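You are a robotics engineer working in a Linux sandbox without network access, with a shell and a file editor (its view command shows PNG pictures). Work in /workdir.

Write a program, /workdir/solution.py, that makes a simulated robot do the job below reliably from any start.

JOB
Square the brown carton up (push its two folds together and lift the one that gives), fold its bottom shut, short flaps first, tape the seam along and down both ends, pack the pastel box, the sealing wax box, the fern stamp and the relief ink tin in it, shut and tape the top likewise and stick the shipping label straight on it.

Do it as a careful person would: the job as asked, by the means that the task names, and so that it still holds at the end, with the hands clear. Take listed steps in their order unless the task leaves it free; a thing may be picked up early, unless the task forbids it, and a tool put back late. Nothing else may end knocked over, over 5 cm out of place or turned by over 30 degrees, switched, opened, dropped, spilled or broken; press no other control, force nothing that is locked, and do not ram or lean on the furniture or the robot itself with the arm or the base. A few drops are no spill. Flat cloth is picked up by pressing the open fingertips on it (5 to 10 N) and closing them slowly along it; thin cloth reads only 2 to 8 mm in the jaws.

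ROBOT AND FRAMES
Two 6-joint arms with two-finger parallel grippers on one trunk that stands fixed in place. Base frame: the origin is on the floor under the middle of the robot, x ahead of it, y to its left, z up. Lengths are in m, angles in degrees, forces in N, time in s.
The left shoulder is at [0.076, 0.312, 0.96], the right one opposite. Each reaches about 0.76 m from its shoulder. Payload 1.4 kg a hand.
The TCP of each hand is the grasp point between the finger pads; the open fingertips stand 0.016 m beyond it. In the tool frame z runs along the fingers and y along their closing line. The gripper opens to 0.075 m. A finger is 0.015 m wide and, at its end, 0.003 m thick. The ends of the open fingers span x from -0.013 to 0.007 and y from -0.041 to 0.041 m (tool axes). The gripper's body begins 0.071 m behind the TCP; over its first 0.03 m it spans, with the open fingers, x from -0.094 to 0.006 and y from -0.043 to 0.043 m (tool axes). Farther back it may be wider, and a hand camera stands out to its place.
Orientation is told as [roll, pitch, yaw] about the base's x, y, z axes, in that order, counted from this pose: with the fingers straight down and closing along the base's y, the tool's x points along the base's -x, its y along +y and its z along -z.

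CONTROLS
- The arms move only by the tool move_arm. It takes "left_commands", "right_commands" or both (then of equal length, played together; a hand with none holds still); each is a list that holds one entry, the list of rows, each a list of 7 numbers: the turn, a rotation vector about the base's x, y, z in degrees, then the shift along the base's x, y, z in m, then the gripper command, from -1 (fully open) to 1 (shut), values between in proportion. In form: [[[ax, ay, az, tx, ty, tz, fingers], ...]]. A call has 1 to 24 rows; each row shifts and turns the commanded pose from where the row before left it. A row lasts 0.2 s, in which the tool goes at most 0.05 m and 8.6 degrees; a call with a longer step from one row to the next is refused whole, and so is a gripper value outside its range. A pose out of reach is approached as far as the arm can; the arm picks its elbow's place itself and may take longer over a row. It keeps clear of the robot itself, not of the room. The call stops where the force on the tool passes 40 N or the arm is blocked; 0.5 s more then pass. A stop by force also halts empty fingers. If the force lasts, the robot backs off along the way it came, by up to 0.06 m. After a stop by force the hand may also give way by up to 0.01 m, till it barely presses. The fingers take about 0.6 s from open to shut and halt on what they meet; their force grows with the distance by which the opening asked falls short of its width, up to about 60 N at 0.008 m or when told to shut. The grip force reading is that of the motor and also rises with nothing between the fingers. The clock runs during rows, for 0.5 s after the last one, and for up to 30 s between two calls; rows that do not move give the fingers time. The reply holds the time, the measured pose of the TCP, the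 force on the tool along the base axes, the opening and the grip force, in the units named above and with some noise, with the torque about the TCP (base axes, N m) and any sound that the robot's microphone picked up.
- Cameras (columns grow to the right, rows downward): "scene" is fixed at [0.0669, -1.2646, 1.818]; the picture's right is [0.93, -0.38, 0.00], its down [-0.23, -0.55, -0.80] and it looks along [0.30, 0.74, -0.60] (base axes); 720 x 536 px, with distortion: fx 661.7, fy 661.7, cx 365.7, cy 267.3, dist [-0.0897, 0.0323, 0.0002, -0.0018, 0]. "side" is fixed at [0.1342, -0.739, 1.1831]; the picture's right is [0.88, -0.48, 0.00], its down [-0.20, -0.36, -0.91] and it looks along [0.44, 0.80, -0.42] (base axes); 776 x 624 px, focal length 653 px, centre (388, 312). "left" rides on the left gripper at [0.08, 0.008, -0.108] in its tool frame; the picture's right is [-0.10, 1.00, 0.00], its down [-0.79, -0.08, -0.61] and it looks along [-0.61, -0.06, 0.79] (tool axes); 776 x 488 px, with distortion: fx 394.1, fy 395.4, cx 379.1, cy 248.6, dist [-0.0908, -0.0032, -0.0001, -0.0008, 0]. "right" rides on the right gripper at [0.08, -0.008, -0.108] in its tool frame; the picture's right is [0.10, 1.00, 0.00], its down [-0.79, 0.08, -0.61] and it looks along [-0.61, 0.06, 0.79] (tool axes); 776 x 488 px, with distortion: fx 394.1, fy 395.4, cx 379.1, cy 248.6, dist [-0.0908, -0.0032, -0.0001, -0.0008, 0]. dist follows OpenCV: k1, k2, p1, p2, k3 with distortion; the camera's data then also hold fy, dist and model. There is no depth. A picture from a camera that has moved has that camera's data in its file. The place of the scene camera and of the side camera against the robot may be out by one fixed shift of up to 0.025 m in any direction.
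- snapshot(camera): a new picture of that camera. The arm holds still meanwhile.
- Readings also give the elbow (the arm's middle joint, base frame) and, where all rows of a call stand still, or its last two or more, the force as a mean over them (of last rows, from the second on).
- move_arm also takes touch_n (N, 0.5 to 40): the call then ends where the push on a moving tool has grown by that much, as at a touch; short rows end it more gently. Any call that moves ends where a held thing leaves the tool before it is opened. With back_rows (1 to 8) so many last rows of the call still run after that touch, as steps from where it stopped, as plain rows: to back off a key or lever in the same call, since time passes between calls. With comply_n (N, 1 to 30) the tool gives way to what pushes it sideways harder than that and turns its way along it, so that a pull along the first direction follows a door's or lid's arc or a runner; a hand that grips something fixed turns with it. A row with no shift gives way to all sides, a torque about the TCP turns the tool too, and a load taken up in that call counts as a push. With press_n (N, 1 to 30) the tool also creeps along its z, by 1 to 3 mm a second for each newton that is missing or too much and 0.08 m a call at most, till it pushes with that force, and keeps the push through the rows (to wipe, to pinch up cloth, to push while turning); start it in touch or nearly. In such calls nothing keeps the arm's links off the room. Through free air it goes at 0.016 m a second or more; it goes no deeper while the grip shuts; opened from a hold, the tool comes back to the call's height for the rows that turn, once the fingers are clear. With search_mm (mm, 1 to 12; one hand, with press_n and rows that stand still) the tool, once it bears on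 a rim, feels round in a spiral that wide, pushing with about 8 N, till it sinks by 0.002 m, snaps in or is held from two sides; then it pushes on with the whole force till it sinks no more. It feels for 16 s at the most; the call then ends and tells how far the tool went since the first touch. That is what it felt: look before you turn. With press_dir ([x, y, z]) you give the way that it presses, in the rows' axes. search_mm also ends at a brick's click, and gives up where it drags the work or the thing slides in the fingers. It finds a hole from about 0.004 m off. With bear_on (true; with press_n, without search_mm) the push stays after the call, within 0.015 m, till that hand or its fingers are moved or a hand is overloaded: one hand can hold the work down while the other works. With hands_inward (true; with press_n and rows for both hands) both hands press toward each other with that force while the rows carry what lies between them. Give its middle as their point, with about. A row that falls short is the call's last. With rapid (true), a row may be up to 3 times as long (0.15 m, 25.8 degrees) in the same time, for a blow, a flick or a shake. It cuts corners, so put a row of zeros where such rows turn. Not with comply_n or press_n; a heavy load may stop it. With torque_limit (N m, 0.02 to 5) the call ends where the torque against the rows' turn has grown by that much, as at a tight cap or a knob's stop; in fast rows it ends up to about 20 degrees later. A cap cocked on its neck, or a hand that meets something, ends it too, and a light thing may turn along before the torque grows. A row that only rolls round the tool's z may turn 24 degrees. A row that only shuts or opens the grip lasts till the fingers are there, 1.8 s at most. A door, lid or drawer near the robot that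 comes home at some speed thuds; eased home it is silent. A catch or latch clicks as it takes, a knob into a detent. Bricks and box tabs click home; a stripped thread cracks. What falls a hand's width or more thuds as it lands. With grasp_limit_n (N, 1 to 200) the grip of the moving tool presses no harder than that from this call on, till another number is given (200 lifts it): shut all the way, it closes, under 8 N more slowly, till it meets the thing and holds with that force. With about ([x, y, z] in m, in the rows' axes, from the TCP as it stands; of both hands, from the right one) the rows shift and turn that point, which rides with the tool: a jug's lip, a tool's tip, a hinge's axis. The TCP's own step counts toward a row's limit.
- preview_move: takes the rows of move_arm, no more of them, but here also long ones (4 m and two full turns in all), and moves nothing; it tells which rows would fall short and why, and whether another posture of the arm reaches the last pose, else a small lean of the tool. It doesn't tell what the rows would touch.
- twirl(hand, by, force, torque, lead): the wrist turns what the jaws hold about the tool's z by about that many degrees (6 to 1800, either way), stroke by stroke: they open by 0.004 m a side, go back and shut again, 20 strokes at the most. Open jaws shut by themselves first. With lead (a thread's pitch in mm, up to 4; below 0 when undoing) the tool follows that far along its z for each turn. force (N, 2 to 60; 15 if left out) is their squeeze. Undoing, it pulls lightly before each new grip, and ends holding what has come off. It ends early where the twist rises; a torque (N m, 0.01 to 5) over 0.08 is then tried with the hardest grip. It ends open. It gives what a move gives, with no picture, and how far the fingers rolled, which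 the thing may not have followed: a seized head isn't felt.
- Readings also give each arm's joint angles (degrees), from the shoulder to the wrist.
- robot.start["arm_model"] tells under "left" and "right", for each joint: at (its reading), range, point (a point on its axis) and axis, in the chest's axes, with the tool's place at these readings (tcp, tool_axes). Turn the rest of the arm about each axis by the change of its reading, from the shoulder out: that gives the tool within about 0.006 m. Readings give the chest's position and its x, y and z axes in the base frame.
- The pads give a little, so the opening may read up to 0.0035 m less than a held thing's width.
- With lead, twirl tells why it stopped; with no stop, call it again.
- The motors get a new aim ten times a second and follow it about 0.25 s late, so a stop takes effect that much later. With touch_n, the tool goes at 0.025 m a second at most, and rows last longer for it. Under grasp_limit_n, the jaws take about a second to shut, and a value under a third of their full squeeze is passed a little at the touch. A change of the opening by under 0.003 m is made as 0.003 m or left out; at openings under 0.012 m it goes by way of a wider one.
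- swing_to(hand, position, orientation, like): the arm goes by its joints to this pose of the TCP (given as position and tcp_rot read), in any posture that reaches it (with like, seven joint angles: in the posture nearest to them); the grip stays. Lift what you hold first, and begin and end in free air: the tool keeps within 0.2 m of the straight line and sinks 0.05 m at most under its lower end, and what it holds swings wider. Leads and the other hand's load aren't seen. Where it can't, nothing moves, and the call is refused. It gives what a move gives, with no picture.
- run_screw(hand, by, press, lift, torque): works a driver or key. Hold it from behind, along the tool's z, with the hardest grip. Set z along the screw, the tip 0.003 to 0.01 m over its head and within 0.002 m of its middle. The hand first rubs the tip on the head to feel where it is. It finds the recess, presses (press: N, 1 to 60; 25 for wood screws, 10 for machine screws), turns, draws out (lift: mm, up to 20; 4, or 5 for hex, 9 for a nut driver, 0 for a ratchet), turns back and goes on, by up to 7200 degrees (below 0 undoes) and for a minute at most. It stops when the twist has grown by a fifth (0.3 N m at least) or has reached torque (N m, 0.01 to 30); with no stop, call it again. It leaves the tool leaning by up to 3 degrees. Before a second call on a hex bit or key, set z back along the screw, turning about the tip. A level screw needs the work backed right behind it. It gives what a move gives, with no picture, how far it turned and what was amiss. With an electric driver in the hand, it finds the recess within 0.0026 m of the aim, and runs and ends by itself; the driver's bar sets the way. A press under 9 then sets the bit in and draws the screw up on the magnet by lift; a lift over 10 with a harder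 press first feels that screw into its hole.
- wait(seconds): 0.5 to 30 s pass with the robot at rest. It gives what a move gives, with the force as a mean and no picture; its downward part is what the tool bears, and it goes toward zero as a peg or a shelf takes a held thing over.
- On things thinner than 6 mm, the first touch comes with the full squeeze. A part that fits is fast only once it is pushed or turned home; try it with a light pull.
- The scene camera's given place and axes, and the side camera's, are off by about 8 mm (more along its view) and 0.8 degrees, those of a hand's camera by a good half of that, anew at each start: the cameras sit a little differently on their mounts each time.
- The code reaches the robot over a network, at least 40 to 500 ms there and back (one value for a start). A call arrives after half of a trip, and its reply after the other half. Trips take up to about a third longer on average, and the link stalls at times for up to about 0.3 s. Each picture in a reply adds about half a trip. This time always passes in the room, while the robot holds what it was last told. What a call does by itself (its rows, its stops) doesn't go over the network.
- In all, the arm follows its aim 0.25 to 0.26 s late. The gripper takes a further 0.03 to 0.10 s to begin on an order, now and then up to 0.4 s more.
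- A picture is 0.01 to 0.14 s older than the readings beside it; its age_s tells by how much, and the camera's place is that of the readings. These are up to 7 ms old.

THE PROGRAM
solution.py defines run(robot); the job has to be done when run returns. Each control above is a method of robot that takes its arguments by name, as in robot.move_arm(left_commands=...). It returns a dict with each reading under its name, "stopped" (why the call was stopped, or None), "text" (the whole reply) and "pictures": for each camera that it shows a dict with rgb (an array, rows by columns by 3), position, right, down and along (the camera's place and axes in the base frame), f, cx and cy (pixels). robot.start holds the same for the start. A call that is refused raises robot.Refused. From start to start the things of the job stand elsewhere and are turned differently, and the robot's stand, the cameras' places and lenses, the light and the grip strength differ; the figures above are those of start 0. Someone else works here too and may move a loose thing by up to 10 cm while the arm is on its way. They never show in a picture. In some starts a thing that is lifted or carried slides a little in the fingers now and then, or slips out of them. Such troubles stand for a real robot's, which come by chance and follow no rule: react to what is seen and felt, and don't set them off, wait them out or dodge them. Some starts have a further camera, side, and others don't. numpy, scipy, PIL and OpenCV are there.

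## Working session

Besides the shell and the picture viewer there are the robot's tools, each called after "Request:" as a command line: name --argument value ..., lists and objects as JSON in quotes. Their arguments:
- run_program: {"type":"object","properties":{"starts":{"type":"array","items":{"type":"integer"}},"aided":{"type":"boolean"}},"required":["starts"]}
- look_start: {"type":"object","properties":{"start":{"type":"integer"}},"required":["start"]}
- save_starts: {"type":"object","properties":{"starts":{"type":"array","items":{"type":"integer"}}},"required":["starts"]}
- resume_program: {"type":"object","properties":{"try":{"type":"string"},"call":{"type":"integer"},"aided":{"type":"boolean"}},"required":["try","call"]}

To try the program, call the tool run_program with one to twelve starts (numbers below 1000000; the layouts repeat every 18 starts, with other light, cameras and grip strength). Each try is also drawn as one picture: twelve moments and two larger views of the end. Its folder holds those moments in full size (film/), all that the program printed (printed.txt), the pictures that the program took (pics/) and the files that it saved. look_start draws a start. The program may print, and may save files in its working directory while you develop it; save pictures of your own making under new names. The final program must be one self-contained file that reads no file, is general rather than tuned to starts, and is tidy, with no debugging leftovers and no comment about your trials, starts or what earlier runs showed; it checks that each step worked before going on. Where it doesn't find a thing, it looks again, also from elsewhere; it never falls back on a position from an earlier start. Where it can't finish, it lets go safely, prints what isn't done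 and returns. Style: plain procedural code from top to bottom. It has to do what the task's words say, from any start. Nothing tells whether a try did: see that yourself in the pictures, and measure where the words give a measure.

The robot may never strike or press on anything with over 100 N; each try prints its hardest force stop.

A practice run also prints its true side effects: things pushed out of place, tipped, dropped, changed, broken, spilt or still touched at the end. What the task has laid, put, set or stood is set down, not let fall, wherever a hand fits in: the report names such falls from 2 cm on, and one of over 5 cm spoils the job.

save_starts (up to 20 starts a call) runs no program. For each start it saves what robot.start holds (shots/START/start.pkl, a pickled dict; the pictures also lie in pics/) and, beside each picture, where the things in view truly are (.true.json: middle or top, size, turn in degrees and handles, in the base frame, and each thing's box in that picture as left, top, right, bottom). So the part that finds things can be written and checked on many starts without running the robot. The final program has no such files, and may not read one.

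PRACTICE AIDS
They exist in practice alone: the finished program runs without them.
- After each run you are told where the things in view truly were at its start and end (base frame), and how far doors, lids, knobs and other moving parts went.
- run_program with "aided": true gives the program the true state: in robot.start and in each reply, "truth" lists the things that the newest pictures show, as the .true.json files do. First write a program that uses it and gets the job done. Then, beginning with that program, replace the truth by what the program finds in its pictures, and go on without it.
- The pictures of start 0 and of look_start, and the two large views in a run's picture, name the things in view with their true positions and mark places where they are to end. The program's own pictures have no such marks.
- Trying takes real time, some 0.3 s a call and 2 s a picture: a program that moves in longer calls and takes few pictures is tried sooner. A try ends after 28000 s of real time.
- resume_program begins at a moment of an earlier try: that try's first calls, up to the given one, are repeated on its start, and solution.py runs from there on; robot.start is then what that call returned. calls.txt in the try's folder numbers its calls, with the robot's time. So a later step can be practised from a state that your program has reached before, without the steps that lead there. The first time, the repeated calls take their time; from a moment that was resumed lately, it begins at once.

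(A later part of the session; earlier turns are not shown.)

```bash
cd /workdir; wc -l p/*.py; cat p/1_motion.py
```

```text
   471 p/1_motion.py
   359 p/2_vision.py
   265 p/3_finding.py
   159 p/4_goods.py
   440 p/5_carton.py
   284 p/6_tape.py
   187 p/7_pack.py
   104 p/8_run.py
    99 p/9_dev.py
  2368 total
"""Makes up a carton, packs it, tapes it shut and labels it, with two soft arms.

Lengths are in m, angles in degrees, forces in N.  A pose is (position, rotation matrix) and may carry a
third entry, the force that the hand is to exert.  A spot is (x, y, yaw) on the table.  Most helpers take
stacks of their arguments too, so that many candidates can be rated at once.
"""
import itertools
import re
from functools import partial
from types import SimpleNamespace

import cv2
import numpy as np
from scipy.optimize import least_squares
from scipy.spatial.transform import Rotation

X, Y, Z = np.eye(3)
ZERO = np.zeros(3)
TABLE = 0.72
SIDE = {"left": 1, "right": -1}
OTHER = {"left": "right", "right": "left"}
g = SimpleNamespace()  # the robot, its last reply and all that is known of the scene


class Trouble(Exception):
    """A step did not work."""


class GiveUp(Exception):
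    """A step did not work in several tries."""


# ---------------------------------------------------------------- geometry

SKEW = np.array([np.cross(np.eye(3), axis).ravel() for axis in np.eye(3)])
DOWN = np.diag([-1.0, 1.0, -1.0])


def sind(a):
    return np.sin(np.radians(a))


def cosd(a):
    return np.cos(np.radians(a))


def wrap(a, period=360):
    return (a + period / 2) % period - period / 2


def vector(x, y, z):
    return np.stack(np.broadcast_arrays(x, y, z), -1).astype(float)


def norm(v):
    return np.linalg.norm(v, axis=-1)


def unit(v):
    return v / norm(v)[..., None]


def azimuth(v):
    return np.degrees(np.arctan2(v[..., 1], v[..., 0]))


def rot(v):
    """Rotation matrix of a rotation vector."""
    v = np.radians(v)
    a, k = norm(v)[..., None, None] / np.pi, (v @ SKEW).reshape(v.shape[:-1] + (3, 3))
    return np.eye(3) + np.sinc(a) * k + 0.5 * np.sinc(a / 2) ** 2 * k @ k


def about(axis, angle):
    return rot(np.multiply.outer(angle, axis))


def rotvec(R):
    return Rotation.from_matrix(R).as_rotvec(degrees=True)


def apply(R, v):
    return (R @ np.asarray(v, float)[..., None])[..., 0]


def axes(z, y):
    z = unit(z)
    y = unit(y - z * (y * z).sum(-1)[..., None])
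    return np.stack([np.cross(y, z), y, z], -1)


def leaning(heading, lean, roll=0):
    """The tool pointing toward a heading, leaning from the vertical; roll 0 has the camera underneath."""
    return about(Z, heading) @ about(-Y, lean) @ DOWN @ about(-Z, roll)


def with_point(P, R, point=(0, 0, 0.016), push=ZERO):
    """The pose that brings a point of the tool, as a rule the fingertips, to P."""
    return P - apply(R, point), R, push


def origin(spot):
    return np.asarray(spot) * [1, 1, 0] + TABLE * Z


def place(spot, pose):
    """A pose given in the frame of a spot, in the base frame."""
    T = about(Z, np.asarray(spot)[..., 2])
    p, R = origin(spot) + apply(T, pose[0]), T @ pose[1]
    shape = np.broadcast_shapes(p.shape[:-1], R.shape[:-2])
    push = apply(T, pose[2] if len(pose) > 2 else ZERO)
    return np.broadcast_to(p, shape + (3,)), np.broadcast_to(R, shape + (3, 3)), push


def raised(pose, height):
    return pose[0] + height * Z, pose[1]


def at(spot, point):
    return origin(spot) + apply(about(Z, np.asarray(spot)[..., 2]), point)


def beside(spot, x, y, turn=0):
    """A spot given in the frame of another."""
    return at(spot, vector(x, y, 0)) * [1, 1, 0] + vector(0, 0, np.asarray(spot)[..., 2] + turn)


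def within(spot, P):
    return (P - origin(spot)) @ about(Z, spot[2])


def block(spot, middle, half):
    """A solid, (middle, axes, half sizes), that stands square in the frame of a spot."""
    return at(spot, middle), about(Z, spot[2]), np.array(half)


def distance(P, solids):
    """Signed distance of points from the nearest solid."""
    best = np.full(P.shape[:-1], 1.0)
    for middle, R, half in solids:
        d = np.abs((P - middle) @ R) - half
        best = np.minimum(best, norm(np.maximum(d, 0)) + np.minimum(d.max(-1), 0))
    return best


# ---------------------------------------------------------------- the arms

LOW = np.array([-148, -88, 44, -88, 2, -118.0])
HIGH = np.array([173, 118, 175, 88, 178, 118.0])
STIFFNESS = np.array([80, 80, 80, 10, 10, 10.0])  # N m per radian
FRICTION = np.array([0.25, 0.85, 0.5, 0.62, 0.52, 0.4])  # how far each joint trails its aim
MOST_TURN, MOST_SHIFT = 16.5, 0.086  # an arm counts as blocked where its tool trails the aim by much more
LIFTS = [(0, 0, 0), (7, 0, 0), (14, 0, 0), (24, 0, 0), (0, 12, 0), (0, 0, 25), (14, 14, 0), (14, 0, 30), (0, 25, 25),
         (38, 0, 0), (25, 25, 15)]  # turns of shoulder, elbow and wrist that raise the hand
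EMPTY = (0, ZERO, 0.014 * Z)  # a hand's load: weight, centre of gravity, working point
FINGER_BALLS = np.array([(0, 0.001, 0.011, 0.006), (-0.004, 0.002, -0.004, 0.009), (-0.012, 0.002, -0.025, 0.016),
                         (-0.035, 0, -0.05, 0.024)])  # x, y from the pad, z, radius
HAND_BALLS = np.array([
    (-0.07, 0, -0.065, 0.03), (-0.02, 0.02, -0.08, 0.03), (-0.02, -0.02, -0.08, 0.03), (-0.068, 0.02, -0.085, 0.03),
    (-0.068, -0.02, -0.085, 0.03), (-0.044, 0, -0.125, 0.035), (-0.044, 0, -0.166, 0.04),
    (0.03, 0, -0.118, 0.015), (0.085, 0.012, -0.113, 0.022), (0.085, -0.012, -0.113, 0.022)])
KNEE = np.r_[np.zeros(6), 0.05, 0.037, 0.025, 0.012, 0]  # how far the forearm stands out from the line of its joints
TRUNK = [(np.array([0.02, 0, 0.86]), np.eye(3), np.array([0.142, 0.42, 0.034])),
         (np.array([-0.02, 0, 1.0]), np.eye(3), np.array([0.06, 0.06, 0.6]))]


def shoulder(hand):
    return np.array([0.06, 0.3 * SIDE[hand], 0.96])


def inverse(hand, p, R):
    """Joint angles of the ideal arm for a pose."""
    s, z = -SIDE[hand], R[..., 2]
    wrist = p - 0.1664 * z - 0.044 * R[..., 0] - shoulder(hand)
    out = unit(wrist * [1, 1, 0])
    swing = np.arcsin(np.clip(out[..., 0] * z[..., 1] - out[..., 1] * z[..., 0], -1, 1))
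    pitch = np.arctan2(-z[..., 2], (z * out).sum(-1))
    under = -np.sin(pitch)[..., None] * out - np.cos(pitch)[..., None] * Z
    roll = np.arctan2(-(R[..., 1] * under).sum(-1), (R[..., 0] * under).sum(-1))
    r = norm(wrist[..., :2]) - 0.074 * np.cos(pitch) - 0.02
    h = wrist[..., 2] + 0.074 * np.sin(pitch)
    upper, fore = 0.264, np.hypot(0.245, 0.06)
    bend = np.arccos(np.clip((r * r + h * h - upper ** 2 - fore ** 2) / (2 * upper * fore), -1, 1))
    q2 = np.arctan2(r, h) - np.arctan2(fore * np.sin(bend), upper + fore * np.cos(bend))
    q3 = bend + np.arctan2(0.06, 0.245)
    q = [s * np.radians(azimuth(out)), q2, q3, pitch - q2 - q3 + np.pi / 2, np.pi / 2 - s * swing, s * roll]
    return np.degrees(np.stack(q, -1))


def forward(hand, q):
    """Pose of the ideal arm's tool, and the place and the axis of each joint."""
    s = -SIDE[hand]
    spins = np.array([s * Z, Y, Y, Y, -s * Z, s * X])
    links = [(0.02, 0, 0), (0, 0, 0.264), (0.245, 0, 0.06), (0.074, 0, 0), ZERO, (0.1664, 0, -0.044)]
    turns = rot(spins * (q - [0, 0, 90, 0, 90, 0])[..., None])
    p, R, places, pins = shoulder(hand) + 0 * q[..., :3], np.eye(3), [], []
    for i in range(6):
        R = R @ turns[..., i, :, :]
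        places.append(p)
        pins.append(R @ spins[i])
        p = p + R @ links[i]
    return p, R @ np.c_[-Z, Y, X], np.stack(places, -2), np.stack(pins, -2)


def joint_error(arm, q, weight=0):
    """True less read joint angles: fixed offsets, and the give of three joints under the arm's weight."""
    slope = q[..., 1] + q[..., 2] - 90
    wrist = (1.3 + 0.24 * weight) * cosd(slope + q[..., 3])
    elbow = wrist + (20 + weight) * (0.245 * cosd(slope) + 0.06 * sind(slope))
    upper = elbow + (32 + weight) * 0.264 * sind(q[..., 1])
    return arm["offset"] + np.stack([upper - 8, elbow - 5, wrist], -1) * arm["give"] @ np.eye(6)[1:4]


def joints_for(hand, p, R, *_):
    """What the joints read when the tool is truly at a pose."""
    arm = g.arm[hand]
    q = inverse(hand, p - arm["shift"], R)
    return q - joint_error(arm, q - arm["offset"], g.load[hand][0])


def pose_of(hand, q):
    """The tool's true pose when the joints read q."""
    p, R, _, _ = forward(hand, q + joint_error(g.arm[hand], q, g.load[hand][0]))
    return p + g.arm[hand]["shift"], R


def slack(q):
    """Degrees left to the nearest joint limit."""
    return np.minimum((q - LOW) * [1, 1, 0.7, 1, 1, 1], HIGH - q).min(-1)


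def ease(hand, pose):
    return slack(joints_for(hand, *pose))


def read_pose(hand):
    R = Rotation.from_euler("xyz", g.reply[hand + "_tcp_rot"], degrees=True).as_matrix()
    return np.array(g.reply[hand + "_position"]), R @ DOWN


def joints(hand):
    return inverse(hand, *read_pose(hand))


def measured(hand):
    return pose_of(hand, joints(hand))


def point_of(hand, point=(0, 0, 0.016)):
    p, R = measured(hand)
    return p + R @ point


def opening(hand):
    return g.reply[hand + "_grip_width"]


def lever(hand, q, point):
    """Joint torques per newton of force at a point of the tool."""
    p, R, places, pins = forward(hand, q)
    return np.cross(pins, p + R @ point - places)


def force(hand):
    """The force that the hand exerts at its working point, reckoned from how far the joints give."""
    q = joints(hand)
    weight, middle, point = g.load[hand]
    give = np.radians(inverse(hand, *g.command[hand]) - q - 0.7 * FRICTION * g.way[hand])
    torque = give * STIFFNESS - weight * lever(hand, q, middle)[:, 2]
    trust = 1 / (FRICTION * STIFFNESS)
    return np.linalg.lstsq(lever(hand, q, point) * trust[:, None], torque * trust, rcond=None)[0]


def balls(hand, pose, width=None):
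    """The arm, the fingers, the hand and what it carries as balls: their middles and their radii."""
    p, R, shift = pose[0], pose[1], g.arm[hand]["shift"]
    finger = FINGER_BALLS + [0, (g.jaws[hand] if width is None else width) / 2, 0, 0]
    held = np.vstack([finger, finger * [1, -1, 1, 1], HAND_BALLS, g.carried[hand]])
    _, _, places, pins = forward(hand, inverse(hand, p - shift, R))
    share = np.maximum(0, 1 - np.abs(np.linspace(1, 3, 11)[:, None] - np.arange(6)))
    knee = np.cross(unit(places[..., 3:4, :] - places[..., 2:3, :]), pins[..., 2:3, :])
    middles = [share @ places + shift + KNEE[:, None] * knee, p[..., None, :] + held[:, :3] @ np.swapaxes(R, -1, -2)]
    return np.concatenate(middles, -2), np.r_[np.full(11, 0.045), held[:, 3]]


def apart(a, b):
    return (norm(a[0][..., :, None, :] - b[0][..., None, :, :]) - a[1][:, None] - b[1]).min((-1, -2))


def clearance(hand, pose, solids, other=None, touched=(), width=None):
    """Least gap between an arm and the solids, the trunk, itself and the balls of the other arm.

    The fingers may meet the touched solids, and the rest may come close to them.
    """
    P, r = balls(hand, pose, width)
    gaps = [(distance(P, solids) - r).min(-1),
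            np.delete(distance(P, touched) - r, np.s_[11:19], -1).min(-1) + 0.008,
            (distance(P, TRUNK) - r - np.clip(0.06 - 1.5 * r, -0.005, 0.013))[..., 5:].min(-1),
            apart((P[..., :5, :], r[:5]), (P[..., 19:, :], r[19:])) - 0.015]
    return np.min(np.broadcast_arrays(*gaps, 1 if other is None else apart((P, r), other)), 0)


def rate(moments, solids, touched=(), width=None):
    """How well moments, each with a pose for one hand or both, suit the arms: up to 10, under 0 not at all."""
    score = 10
    for moment in moments:
        for hand, pose in moment.items():
            other = balls("right", moment["right"], width) if hand == "left" and "right" in moment else None
            gap = clearance(hand, pose, solids, other, touched, width)
            score = np.minimum(score, np.minimum(ease(hand, pose) - 2, 500 * (gap - 0.002)))
    return score


def options(*ranges):
    """All combinations of values, as one array for each range."""
    return np.array(list(itertools.product(*ranges)), float).T


# ---------------------------------------------------------------- moving

def aim(hand, p, R, push):
    """The command under which the soft arm comes to a pose and pushes there with a force."""
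    q = joints_for(hand, p, R)
    weight, middle, point = g.load[hand]
    g.way[hand] = np.clip(g.way[hand] + (q - g.q[hand]) / 0.12, -1, 1)
    g.trim[hand] = g.trim[hand] * np.exp(-np.abs(q - g.q[hand]).max() / 15)
    g.q[hand] = q
    sag = np.degrees(weight * lever(hand, q, middle)[:, 2] / STIFFNESS)
    give = np.degrees(lever(hand, q, point) @ push / STIFFNESS)
    turn, shift = norm((sag + give) @ forward(hand, q)[3]), norm(np.radians(sag + give) @ lever(hand, q, ZERO))
    give /= max(1, turn / MOST_TURN, shift / MOST_SHIFT)
    q = q + sag + give + g.trim[hand][0] + (FRICTION + g.trim[hand][1]) * g.way[hand]
    return forward(hand, np.clip(q, LOW + [1, 1, -6, 1, 1, 1], HIGH - 1))[:2]


def send(commands, **options):
    """Plays lists of commanded poses, one list a hand."""
    rows = {hand: [] for hand in commands}
    for poses in zip(*commands.values()):
        steps = [np.r_[rotvec(R @ g.command[hand][1].T), p - g.command[hand][0]]
                 for hand, (p, R) in zip(commands, poses)]
        parts = 1 + int(max(max(norm(step[:3]) / 8.4, norm(step[3:]) / 0.048) for step in steps))
        for hand, step, pose in zip(commands, steps, poses):
            rows[hand] += [[*map(float, step / parts), float(1 - g.jaws[hand] / 0.0375)]] * parts
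            g.command[hand] = pose
    for i in range(0, len(rows[hand]), 24):
        g.reply = g.robot.move_arm(**{hand + "_commands": [rows[hand][i:i + 24]] for hand in rows}, **options)
        text = g.reply["text"]
        g.heard += re.findall(r"\b(?:rip|snap)\b", text)
        g.astray |= {hand for hand in rows if hand + " hand out of reach" in text}
        misses = re.findall(r"short by ([\d.]+) m and ([\d.]+) degrees", text)
        if g.reply["stopped"] or any(float(shift) > 0.012 or float(turn) > 5 for shift, turn in misses):
            g.astray |= set(rows)
            for hand in SIDE if g.reply["stopped"] else rows:
                g.command[hand], g.want[hand], g.q[hand] = read_pose(hand), (*measured(hand), ZERO), joints(hand)
            raise Trouble("an arm fell short of its way: " + str(g.reply["stopped"] or "out of reach"))


def go(left=None, right=None, step=0.04, turn=7.0, rows=1, by_joints=False, jaws=None, **options):
    """Moves one hand or both through a pose or a list of poses, with the jaws at the given openings."""
    paths = {hand: path if isinstance(path, list) else [path]
             for hand, path in (("left", left), ("right", right)) if path is not None}
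    for hand in jaws or {}:
        paths.setdefault(hand, [g.want[hand]] * max(map(len, paths.values()), default=1))
    if min(ease(hand, pose) for hand in paths for pose in paths[hand]) < -6:
        raise Trouble("a pose is out of reach")
    g.jaws.update(jaws or {})
    commands = {hand: [] for hand in paths}
    for goals in zip(*paths.values()):
        legs = [(hand, g.want[hand], (*goal, ZERO)[:3]) for hand, goal in zip(paths, goals)]
        count = max(max(norm(rotvec(b[1] @ a[1].T)) / turn, norm(b[0] - a[0]) / step) for _, a, b in legs)
        count = max(rows, int(np.ceil(count - 1e-6)))
        for hand, a, b in legs:
            spin, qa, qb = rotvec(b[1] @ a[1].T), joints_for(hand, *a), joints_for(hand, *b)
            for s in np.arange(1, count + 1) / count:
                straight = a[0] + s * (b[0] - a[0]), rot(s * spin) @ a[1]
                pose = pose_of(hand, qa + s * (qb - qa)) if by_joints else straight
                commands[hand].append(aim(hand, *pose, a[2] + s * (b[2] - a[2])))
            g.want[hand] = b
    send(commands, **options)


def settle(*hands, within=0.002):
    """Trims the joints' aim and their friction, in equal shares, till hands in free air are where they should be."""
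    for _ in range(3):
        off = [hand for hand in hands if norm(measured(hand)[0] - g.want[hand][0]) > within]
        if not off:
            return
        for hand in off:
            error = g.q[hand] - joints(hand)
            large = np.abs(error) > 0.1
            g.trim[hand] = g.trim[hand] + large * error / 2 * [np.ones(6), g.way[hand]]
            g.way[hand] = np.where(large, np.sign(error), g.way[hand])
        go(**{hand: g.want[hand] for hand in off})


def rejoin(hand):
    """After a row has fallen short, the commanded pose is unknown: in free air this makes it known again."""
    g.command[hand] = p, R = read_pose(hand)
    angles = Rotation.from_matrix(R @ DOWN).as_euler("xyz", degrees=True)
    try:
        g.reply = g.robot.swing_to(hand=hand, position=p.tolist(), orientation=angles.tolist(),
                                   like=list(g.reply[hand + "_joint angles"]))
        g.astray.remove(hand)
    except g.robot.Refused:
        g.command[hand] = forward(hand, joints(hand) + 0.7 * FRICTION * g.way[hand])[:2]
    g.trim[hand] = np.zeros((2, 6))
    go(**{hand: g.want[hand]})


def back_off(hand, reach=0.06, solids=None, other=None):
    """Draws a hand out of the work along the freest straight way."""
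    p, R = g.want[hand][:2]
    ways = reach * unit(options(*[(-1, -0.5, 0, 0.5, 1)] * 2, (0.15, 0.6, 1.5)).T)
    poses = p + ways[:, None] * np.linspace(0.25, 1, 4)[:, None], R
    other = balls(OTHER[hand], other or measured(OTHER[hand]))
    gaps = np.array([clearance(hand, poses, [solid], other) for solid in solids or everything()])
    score = np.minimum(gaps, 0.03).sum((0, 2)) + 2 * np.minimum(gaps.min(0), 0.01).sum(1)
    score += 0.02 * np.minimum(ease(hand, poses), 2).min(1) + 0.1 * ways @ (Z - R[:, 2] + SIDE[hand] * Y)
    go(**{hand: (p + ways[score.argmax()], R)}, step=0.02)


def route(hand, goal, solids, other):
    """The safest way by the joints to a pose: (gap that it lacks, poses on the way)."""
    ends = joints_for(hand, *g.want[hand]), joints_for(hand, *goal)
    times = np.r_[np.linspace(0, 1, 7), np.linspace(1, 2, 24), np.linspace(2, 3, 7)]
    for count in (1, 4, len(LIFTS)):
        lifts = np.array(list(itertools.product(LIFTS[:count], repeat=2)))
        corners = np.repeat([np.repeat(ends, 2, 0)], len(lifts), 0)
        corners[:, 1:3, 1:4] = np.maximum(corners[:, 1:3, 1:4] - lifts, LOW[1:4] + 3)
        p, R = pose_of(hand, np.maximum(0, 1 - np.abs(times[:, None] - np.arange(4))) @ corners)
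        gap = clearance(hand, (p, R), solids, other)
        need = np.minimum(gap[0, 0] + 0.15 * norm(p - p[0, 0]), gap[0, -1] + 0.15 * norm(p - p[0, -1])) - 0.004
        lack = np.maximum(np.minimum(need, 0.035) - gap, 0).max(1)
        best = np.argmin(lack + 1e-5 * lifts.sum((1, 2)))
        if lack[best] < 0.001:
            break
    return lack[best], [pose_of(hand, q) for q in corners[best, 1:3]] + [goal]


def travel(jaws=None, **goals):
    """Takes hands to poses through free air, over all that stands on the table, one after the other."""
    solids = everything()
    plans = []
    for order in itertools.permutations(goals):
        poses, ways = dict(g.want), []
        for hand in order:
            ways.append((hand, *route(hand, goals[hand], solids, balls(OTHER[hand], poses[OTHER[hand]]))))
            poses[hand] = goals[hand]
        plans.append(ways)
    for hand, _, path in min(plans, key=lambda ways: max(way[1] for way in ways)):
        if norm(path[0][0] - g.want[hand][0]) > 0.002:
            go(**{hand: path[:1]}, by_joints=True)
        go(**{hand: path[1:]}, by_joints=True, jaws={hand: (jaws or g.jaws).get(hand, g.jaws[hand])})
        if hand in g.astray:
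            rejoin(hand)


def begin(robot):
    g.robot, g.reply = robot, robot.start
    g.arm = {hand: {"offset": np.zeros(6), "give": np.array([0.1, 0.15, 0.15]), "shift": ZERO,
                    "mount": np.zeros(6)} for hand in SIDE}
    g.load, g.carried = dict.fromkeys(SIDE, EMPTY), dict.fromkeys(SIDE, np.zeros((0, 4)))
    g.command = {hand: read_pose(hand) for hand in SIDE}
    g.want = {hand: (*measured(hand), ZERO) for hand in SIDE}
    g.q, g.jaws = {hand: joints(hand) for hand in SIDE}, dict.fromkeys(SIDE, 0.075)
    g.way, g.trim = dict.fromkeys(SIDE, np.zeros(6)), dict.fromkeys(SIDE, np.zeros((2, 6)))
    g.scene_error, g.cast = np.zeros(6), {}
    g.table = g.board = g.carton = g.gun = g.grip = g.held = g.feeder = g.label = None
    g.goods, g.states, g.astray, g.heard, g.labelled = {}, [{}], set(), [], False
```

```bash
cd /workdir; cat p/6_tape.py
```

```text
# ---------------------------------------------------------------- the tape gun

GUN_BALLS = np.array([(0.02, 0, 0, 0.02), (0.06, 0, 0, 0.02), (0.27, -0.005, 0, 0.038), (0.293, -0.03, 0, 0.016)]
                     + [(*(HUB + about(Z, turn) @ X * 0.026), 0.034) for turn in range(0, 360, 60)])
GUN_SLOPES = np.arange(40, 91, 5.0)


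def gun_grip(slope, flip=1):
    """The hand on the gun's handle, in the gun's frame; flipped, the camera is on the side of the roll."""
    return vector(0.095 - 0.005 * flip, 0, -0.006 + 0.002 * flip), axes(vector(cosd(slope), 0, -sind(slope)), flip * Y)


TAPING_GRIP = gun_grip(80, -1)


def as_held(shift):
    """The grip for taping once the gun is lifted and droops a little, with the fingers farther back by a shift."""
    return TAPING_GRIP[0] - shift * X, about(Y, -2) @ TAPING_GRIP[1]


def on_gun(spot, grip, up=0):
    return place(spot, (grip[0] + (GUN_HEIGHT + up) * Z, grip[1]))


def note_gun(grip):
    """Takes note of how the right hand holds the gun, or with None that it is empty."""
    g.grip, g.load["right"], g.carried["right"] = grip, EMPTY, np.zeros((0, 4))
    if grip:
        p, R = grip
        g.load["right"] = 4.5, ([0.175, 0.015, 0] - p) @ R, (ROLLER - p) @ R
        g.carried["right"] = np.c_[(GUN_BALLS[:, :3] - p) @ R, GUN_BALLS[:, 3]]


def gun_reach(spots, grip):
    return rate([{"right": on_gun(spots, grip, up)} for up in (0, 0.06)], surroundings(["gun"]) + carton_solids(),
                TABLE_TOP, 0.06)


def take_gun(grip):
    """Closes the right hand on the gun's handle."""
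    travel(right=on_gun(g.gun, grip, 0.075), jaws={"right": 0.06})
    settle("right", within=0.003)
    spot = fit_gun([shoot("right")], g.gun)
    if spot is None:
        g.gun = seek(find_gun, "right", beside(g.gun, *HUB[:2]), 0.13)
        raise Trouble("the gun has moved")
    g.gun = spot
    go(right=on_gun(spot, grip), step=0.015)
    settle("right")
    go(jaws={"right": 0}, rows=5, grasp_limit_n=200)
    holds("right", 0.016, 0.027)
    note_gun(grip)
    g.stand, g.gun = spot, None


def lay_gun(spot):
    """Sets the gun down at a spot that it is held over, and lets go."""
    grip = g.grip
    go(right=on_gun(spot, grip, 0.02), step=0.02, turn=5)
    go(right=on_gun(spot, grip, -0.002), step=0.006)
    note_gun(None)
    g.gun = spot
    go(right=on_gun(spot, grip), rows=3)
    go(jaws={"right": 0.06}, rows=4)
    go(right=on_gun(spot, grip, 0.075), step=0.02)


def move_gun(goal):
    """Lays the gun down elsewhere."""
    score = gun_reach(np.linspace(g.gun, goal, 3)[:, None], gun_grip(GUN_SLOPES)).min(0)
    grip = gun_grip(best(GUN_SLOPES, score - 0.1 * np.abs(GUN_SLOPES - 70), "move the gun", -6))
    hub = beside(g.gun, *HUB[:2])
    take_gun(grip)
    go(right=[on_gun(beside(spot, *-HUB[:2]), grip, 0.025) for spot in np.linspace(hub, beside(goal, *HUB[:2]), 4)],
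       step=0.015, turn=5)
    lay_gun(goal)
    g.gun = seek(find_gun, "right", beside(goal, *HUB[:2]), 0.1)
    if norm((g.gun - goal) * [1, 1, 0.002]) > 0.035:
        raise Trouble("the gun does not lie where it should")


def gun_stand():
    """A spot for the gun far to the right, where it can be gripped for taping."""
    hubs = options(np.arange(0.26, 0.6, 0.015), np.arange(-0.66, -0.2, 0.015), range(15, 100, 5)).T
    spots = beside(hubs, *-HUB[:2])
    P = at(spots[:, None], GUN_BALLS[2:, :3] + GUN_HEIGHT * Z)
    score = 400 * np.minimum(within(g.table, P)[..., :2].min((1, 2)) - 0.035,
                             (distance(P, surroundings(["gun"]) + carton_solids()) - GUN_BALLS[2:, 3]).min(1) - 0.01)
    spots, P, score = spots[score > 0], P[score > 0], score[score > 0]
    score = np.minimum(score, gun_reach(spots, TAPING_GRIP) - 2)
    return best(spots, np.where(score > 0, 0.3 * np.minimum(score, 4) + 40 * (P @ [0.4, -1, 0]).min(1), -1),
                "lay the gun ready")


def roller_pose(level, along, up, slope, push=ZERO):
    """The hand that holds the gun's roller in the plane of the seam, with the handle at a slope."""
    R = np.c_[Y * cosd(slope) - Z * sind(slope), -Y * sind(slope) - Z * cosd(slope), -X]
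    return vector(0, along, level + up) + R @ (g.grip[0] - ROLLER), R @ g.grip[1], push


def press_pose(level, x, y, heading, lean, push=ZERO, up=0):
    """The left fingertips on the shut top."""
    return with_point(vector(x, y, level + 0.0525 + up), leaning(heading, lean), (0.007, 0, 0.016), push)


def taping_fit(spots):
    """Scores of spots as places to tape the standing carton's seam."""
    level, gun, g.gun = carton_level(g.carton), g.gun, None
    note_gun(as_held(0.003))
    g.carried["right"][0, 3] = 0.075  # the handle has to pass well clear of the left elbow
    first, second = press_pose(level, 0, 0.04, -90, 48), press_pose(level, 0.053, 0.045, -146, 72)
    moments = [{"left": left, "right": roller_pose(level, *station)} for left, *station in (
        (first, -0.133, -0.007, 52), (first, -0.03, 0.063, 70), (second, 0.087, 0.063, 98), (second, 0.116, 0.072, 132),
        (second, 0.129, 0.056, 143), (second, 0.119, 0.002, 143), (second, 0.15, 0.1, 115))]
    score = suits(spots, moments, 0.02)
    note_gun(None)
    g.gun = gun
    return score


def taping_spot(folded=False):
    """Where the seam can be taped with some leeway: where the long flaps can be folded, or if they are, near by."""
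    def leeway(spots):
        return np.min([taping_fit(spots + shift * X) for shift in (-0.01, 0.006)], 0) + 1

    foot, spot = g.carton["foot"], g.carton["spot"]
    fitting = partial(room, overhang=0.035, **STANDING, foot=foot)
    if folded:
        return choose_spot("tape the carton", spot, np.clip(spot[2], 37, 50) + np.array([-3, 0, 3]), fitting, leeway)
    toppling = [{hand: clamp_pose(hand, vector(-0.0483, 0, TUBE + 0.028), 70) for hand in SIDE}] * (not foot)
    return choose_spot("tape the carton", (0.46, -0.14, 45), range(30, 67, 3), fitting,
                       partial(suits, moments=folding_moments("long", foot)), leeway,
                       lambda spots: suits(spots, toppling, 0.075) + 4)


def ready_gun():
    move_gun(gun_stand())


def return_gun():
    """Lays the gun back where it was found, unless the carton is in the way."""
    hubs = np.linspace(beside(g.gun, *HUB[:2]), beside(g.home, *HUB[:2]), 5)
    P = at(beside(hubs, *-HUB[:2])[:, None], GUN_BALLS[:, :3] + GUN_HEIGHT * Z)
    if (distance(P, carton_solids()) - GUN_BALLS[:, 3]).min() > 0.012:
        move_gun(g.home)


def roll_shift():
    """How far ahead of its place the right camera sees the rim of the roll, with the gun held for taping."""
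    picture, (p, R), shifts = shoot("right"), measured("right"), np.arange(0.017, -0.017, -0.0002)
    P = vector(0.1354 + shifts[:, None], np.linspace(0.015, 0.025, 7), 0.0235)
    yellow = tint(seen(picture, p + (P - g.grip[0]) @ g.grip[1] @ R.T)[0].mean(1))[:, 1]
    log("   roll shift", 1000 * shifts[4 + (yellow[:-8] - yellow[8:]).argmax()], (yellow[:-8] - yellow[8:]).max())
    return shifts[4 + (yellow[:-8] - yellow[8:]).argmax()]


def stow_gun():
    """Lays the gun down where it was taken, or finds it if it has left the hand."""
    if g.grip and opening("right") < 0.012:
        under = np.r_[point_of("right", g.load["right"][1])[:2], g.stand[2]]
        note_gun(None)
        g.gun = beside(under, *-HUB[:2])
        g.gun = seek(find_gun, "right", under, 0.13)
    elif g.grip:
        travel(right=on_gun(g.stand, g.grip, 0.065))
        lay_gun(g.stand)


def shut_flaps():
    """Presses both long flaps down with the left hand and keeps them there; tells the carton's level as felt."""
    level = carton_level(g.carton)

    def pose(angle, push, up=0):
        width = np.interp(angle, (48, 72), (0.075, 0.044))
        up += (SHORT + CARD / 2 - width / 2) * cosd(angle) / sind(angle)
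        return {"left": place(g.carton["spot"], press_pose(level, 0, 0.04, -90, 48, -push * (Z + 0.15 * Y), up)), "jaws": {"left": width}}

    travel(**pose(45, 0, 0.035))
    if locate_carton() > 0.015:
        raise Trouble("the carton has moved")
    settle("left", within=0.003)
    g.states = long_folds((90, 90), (52, 52), (90, 24), (24, 90), (48, 24), (24, 48))
    for angle, push in ((50, 2), (62, 5), (75, 8), (90, 10), (90, 12)):
        go(**pose(angle, push), step=0.008, rows=3)
    higher = measured("left")[0][2] - g.want["left"][0][2]
    if higher > 0.014:
        raise Trouble("the flaps do not shut")
    return level + min(higher, 0.004)


def slide_to(goal):
    """Slides the carton, its long flaps folded, to a spot near by under the left fingertips."""
    def pose(spot, up=0, push=0):
        return place(spot, press_pose(level, 0, 0.04, -90, 48, -push * Z, up))

    flaps, level = g.carton["flaps"], shut_flaps()
    start, bias = g.carton["spot"], ZERO
    g.states = [{"spot": spot, "flaps": flaps} for spot in (goal, start)]
    way = unit((goal - start) * [1, 1, 0] + 1e-6)
    for share in (0.5, 1, 1, 1):
        p, R, push = pose(start + share * (goal - start), push=8)
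        go(left=(p + bias, R, push + 2 * way), step=0.005, rows=2)
        bias = bias + 0.7 * (p - measured("left")[0]) * [1, 1, 0]
    go(left=pose(goal, 0.01), rows=3)
    go(left=pose(goal, 0.07), jaws={"left": 0.075}, step=0.015)
    locate_carton("left")


def run_tape(left_level):
    """Runs the gun up the right wall, along the seam and down the left wall, while the left hand holds the top.

    Tells whether the tape was heard to unroll on both walls, and not to part between them.
    """
    level, bias, felt = carton_level(g.carton), np.zeros(3), np.zeros(3)

    def roll(along, up, slope, onto=ZERO, push=0, feel=False, step=0.006, **options):
        p, R, F = roller_pose(level, along, up, slope, push * onto)
        act(right=(p + felt + bias, R, F), step=step, turn=5, **options)
        miss = vector(0, along, level + up) + felt - within(g.carton["spot"], point_of("right", g.load["right"][2]))
        log("      roller", ints(1000 * (vector(0, along, up) - miss)), true_roller())
        if norm(miss) > 0.04 or norm(rotvec(measured("right")[1] @ g.want["right"][1].T)) > 12:
            raise Trouble("the gun is caught")
        bias[:] += 0.6 * (miss - onto * (miss @ onto))
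        felt[:] -= feel * onto * (miss @ onto)

    seam, edge = partial(press_pose, left_level, 0, 0.04, -90, 48), partial(press_pose, left_level, 0.053, 0.045, -146, 72)
    travel(right=place(g.carton["spot"], roller_pose(level, -0.141, 0.012, 57)))
    roll(-0.134, -0.005, 53, step=0.015)
    if abs(roll_shift()) > 0.003:
        raise Trouble("the gun has slid in the fingers")
    roll(-0.131, -0.007, 52)
    g.heard = []
    roll(-0.119, -0.007, 52, Y, 2.5, True, step=0.004, left=seam(-12 * Z - 2 * Y))
    roll(-0.119, -0.007, 52, Y, 5, rows=4, left=seam(-13 * Z - 4 * Y))
    roll(-0.119, 0.014, 52, Y, 5.2)
    first, g.heard = g.heard, []
    roll(-0.119, 0.034, 52, Y, 5.4, True)
    roll(-0.122, 0.04, 52, Y, rows=3, left=seam(-11 * Z - 1.5 * Y))
    for station in ((-0.128, 0.06, 58), (-0.116, 0.075, 64), (-0.09, 0.074, 70), (-0.088, 0.064, 70, -Z, 2),
                    (-0.086, 0.063, 70, -Z, 5, True), (-0.08, 0.063, 70, -Z, 6, True), (-0.03, 0.063, 72, -Z, 6, True)):
        roll(*station)
    act(left=[seam(up=0.005), press_pose(left_level, 0.01, 0.05, -90, 52, up=0.03)])
    act(left=press_pose(left_level, 0.06, 0.05, -146, 72, up=0.03), jaws={"left": 0})
    act(left=edge(up=0.012))
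    settle("left", within=0.003)
    act(left=edge(-9 * Z), rows=4)
    roll(0.03, 0.063, 82, -Z, 6, True)
    roll(0.087, 0.063, 98, -Z, 6, True)
    roll(0.089, 0.065, 100, -Z, rows=3)
    for station in ((0.097, 0.074, 115), (0.116, 0.072, 132), (0.129, 0.056, 143), (0.128, 0.037, 144)):
        roll(*station)
    middle, g.heard = g.heard, []
    roll(0.119, 0.035, 144, -Y, 2, left=edge(Y - 11 * Z))
    roll(0.119, 0.033, 144, -Y, 5, rows=3, left=edge(3 * Y - 11 * Z))
    roll(0.119, 0.018, 144, -Y, 5.5)
    roll(0.119, 0, 143, -Y, 5.5, True)
    last = g.heard[:]
    roll(0.122, -0.002, 142, -Y, rows=3, left=edge(-9 * Z))
    for station in ((0.129, 0, 133), (0.131, 0, 125), (0.133, 0, 115), (0.15, 0, 115)):
        roll(*station)
    roll(0.15, 0.1, 115, step=0.015)
    act(left=edge(up=0.005), rows=3)
    back_off("left", 0.08, other=place(g.carton["spot"], roller_pose(level, 0.08, 0.115, 100)))
    roll(0, 0.13, 80, step=0.03)
    log("   heard", first, middle, last)
    return "rip" in first and "rip" in last and "snap" not in middle + last


def tape_seam():
    """Takes the gun, shuts the long flaps, tapes them and lays the gun down again."""
    if gun_reach(g.gun, TAPING_GRIP) < 1:
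        ready_gun()
    take_gun(TAPING_GRIP)
    note_gun(as_held(roll_shift()))
    go(right=on_gun(g.stand, g.grip, 0.065), step=0.02)
    whole = run_tape(shut_flaps())
    p, R, _ = roller_pose(carton_level(g.carton), -0.16, 0.11, 72)
    act(right=(p - 0.06 * X, R), step=0.03, turn=6)
    stow_gun()
    locate_carton("left")
    if not whole or min(g.carton["flaps"][:2]) < 75:
        raise Trouble("the tape does not hold the flaps from end to end")
```

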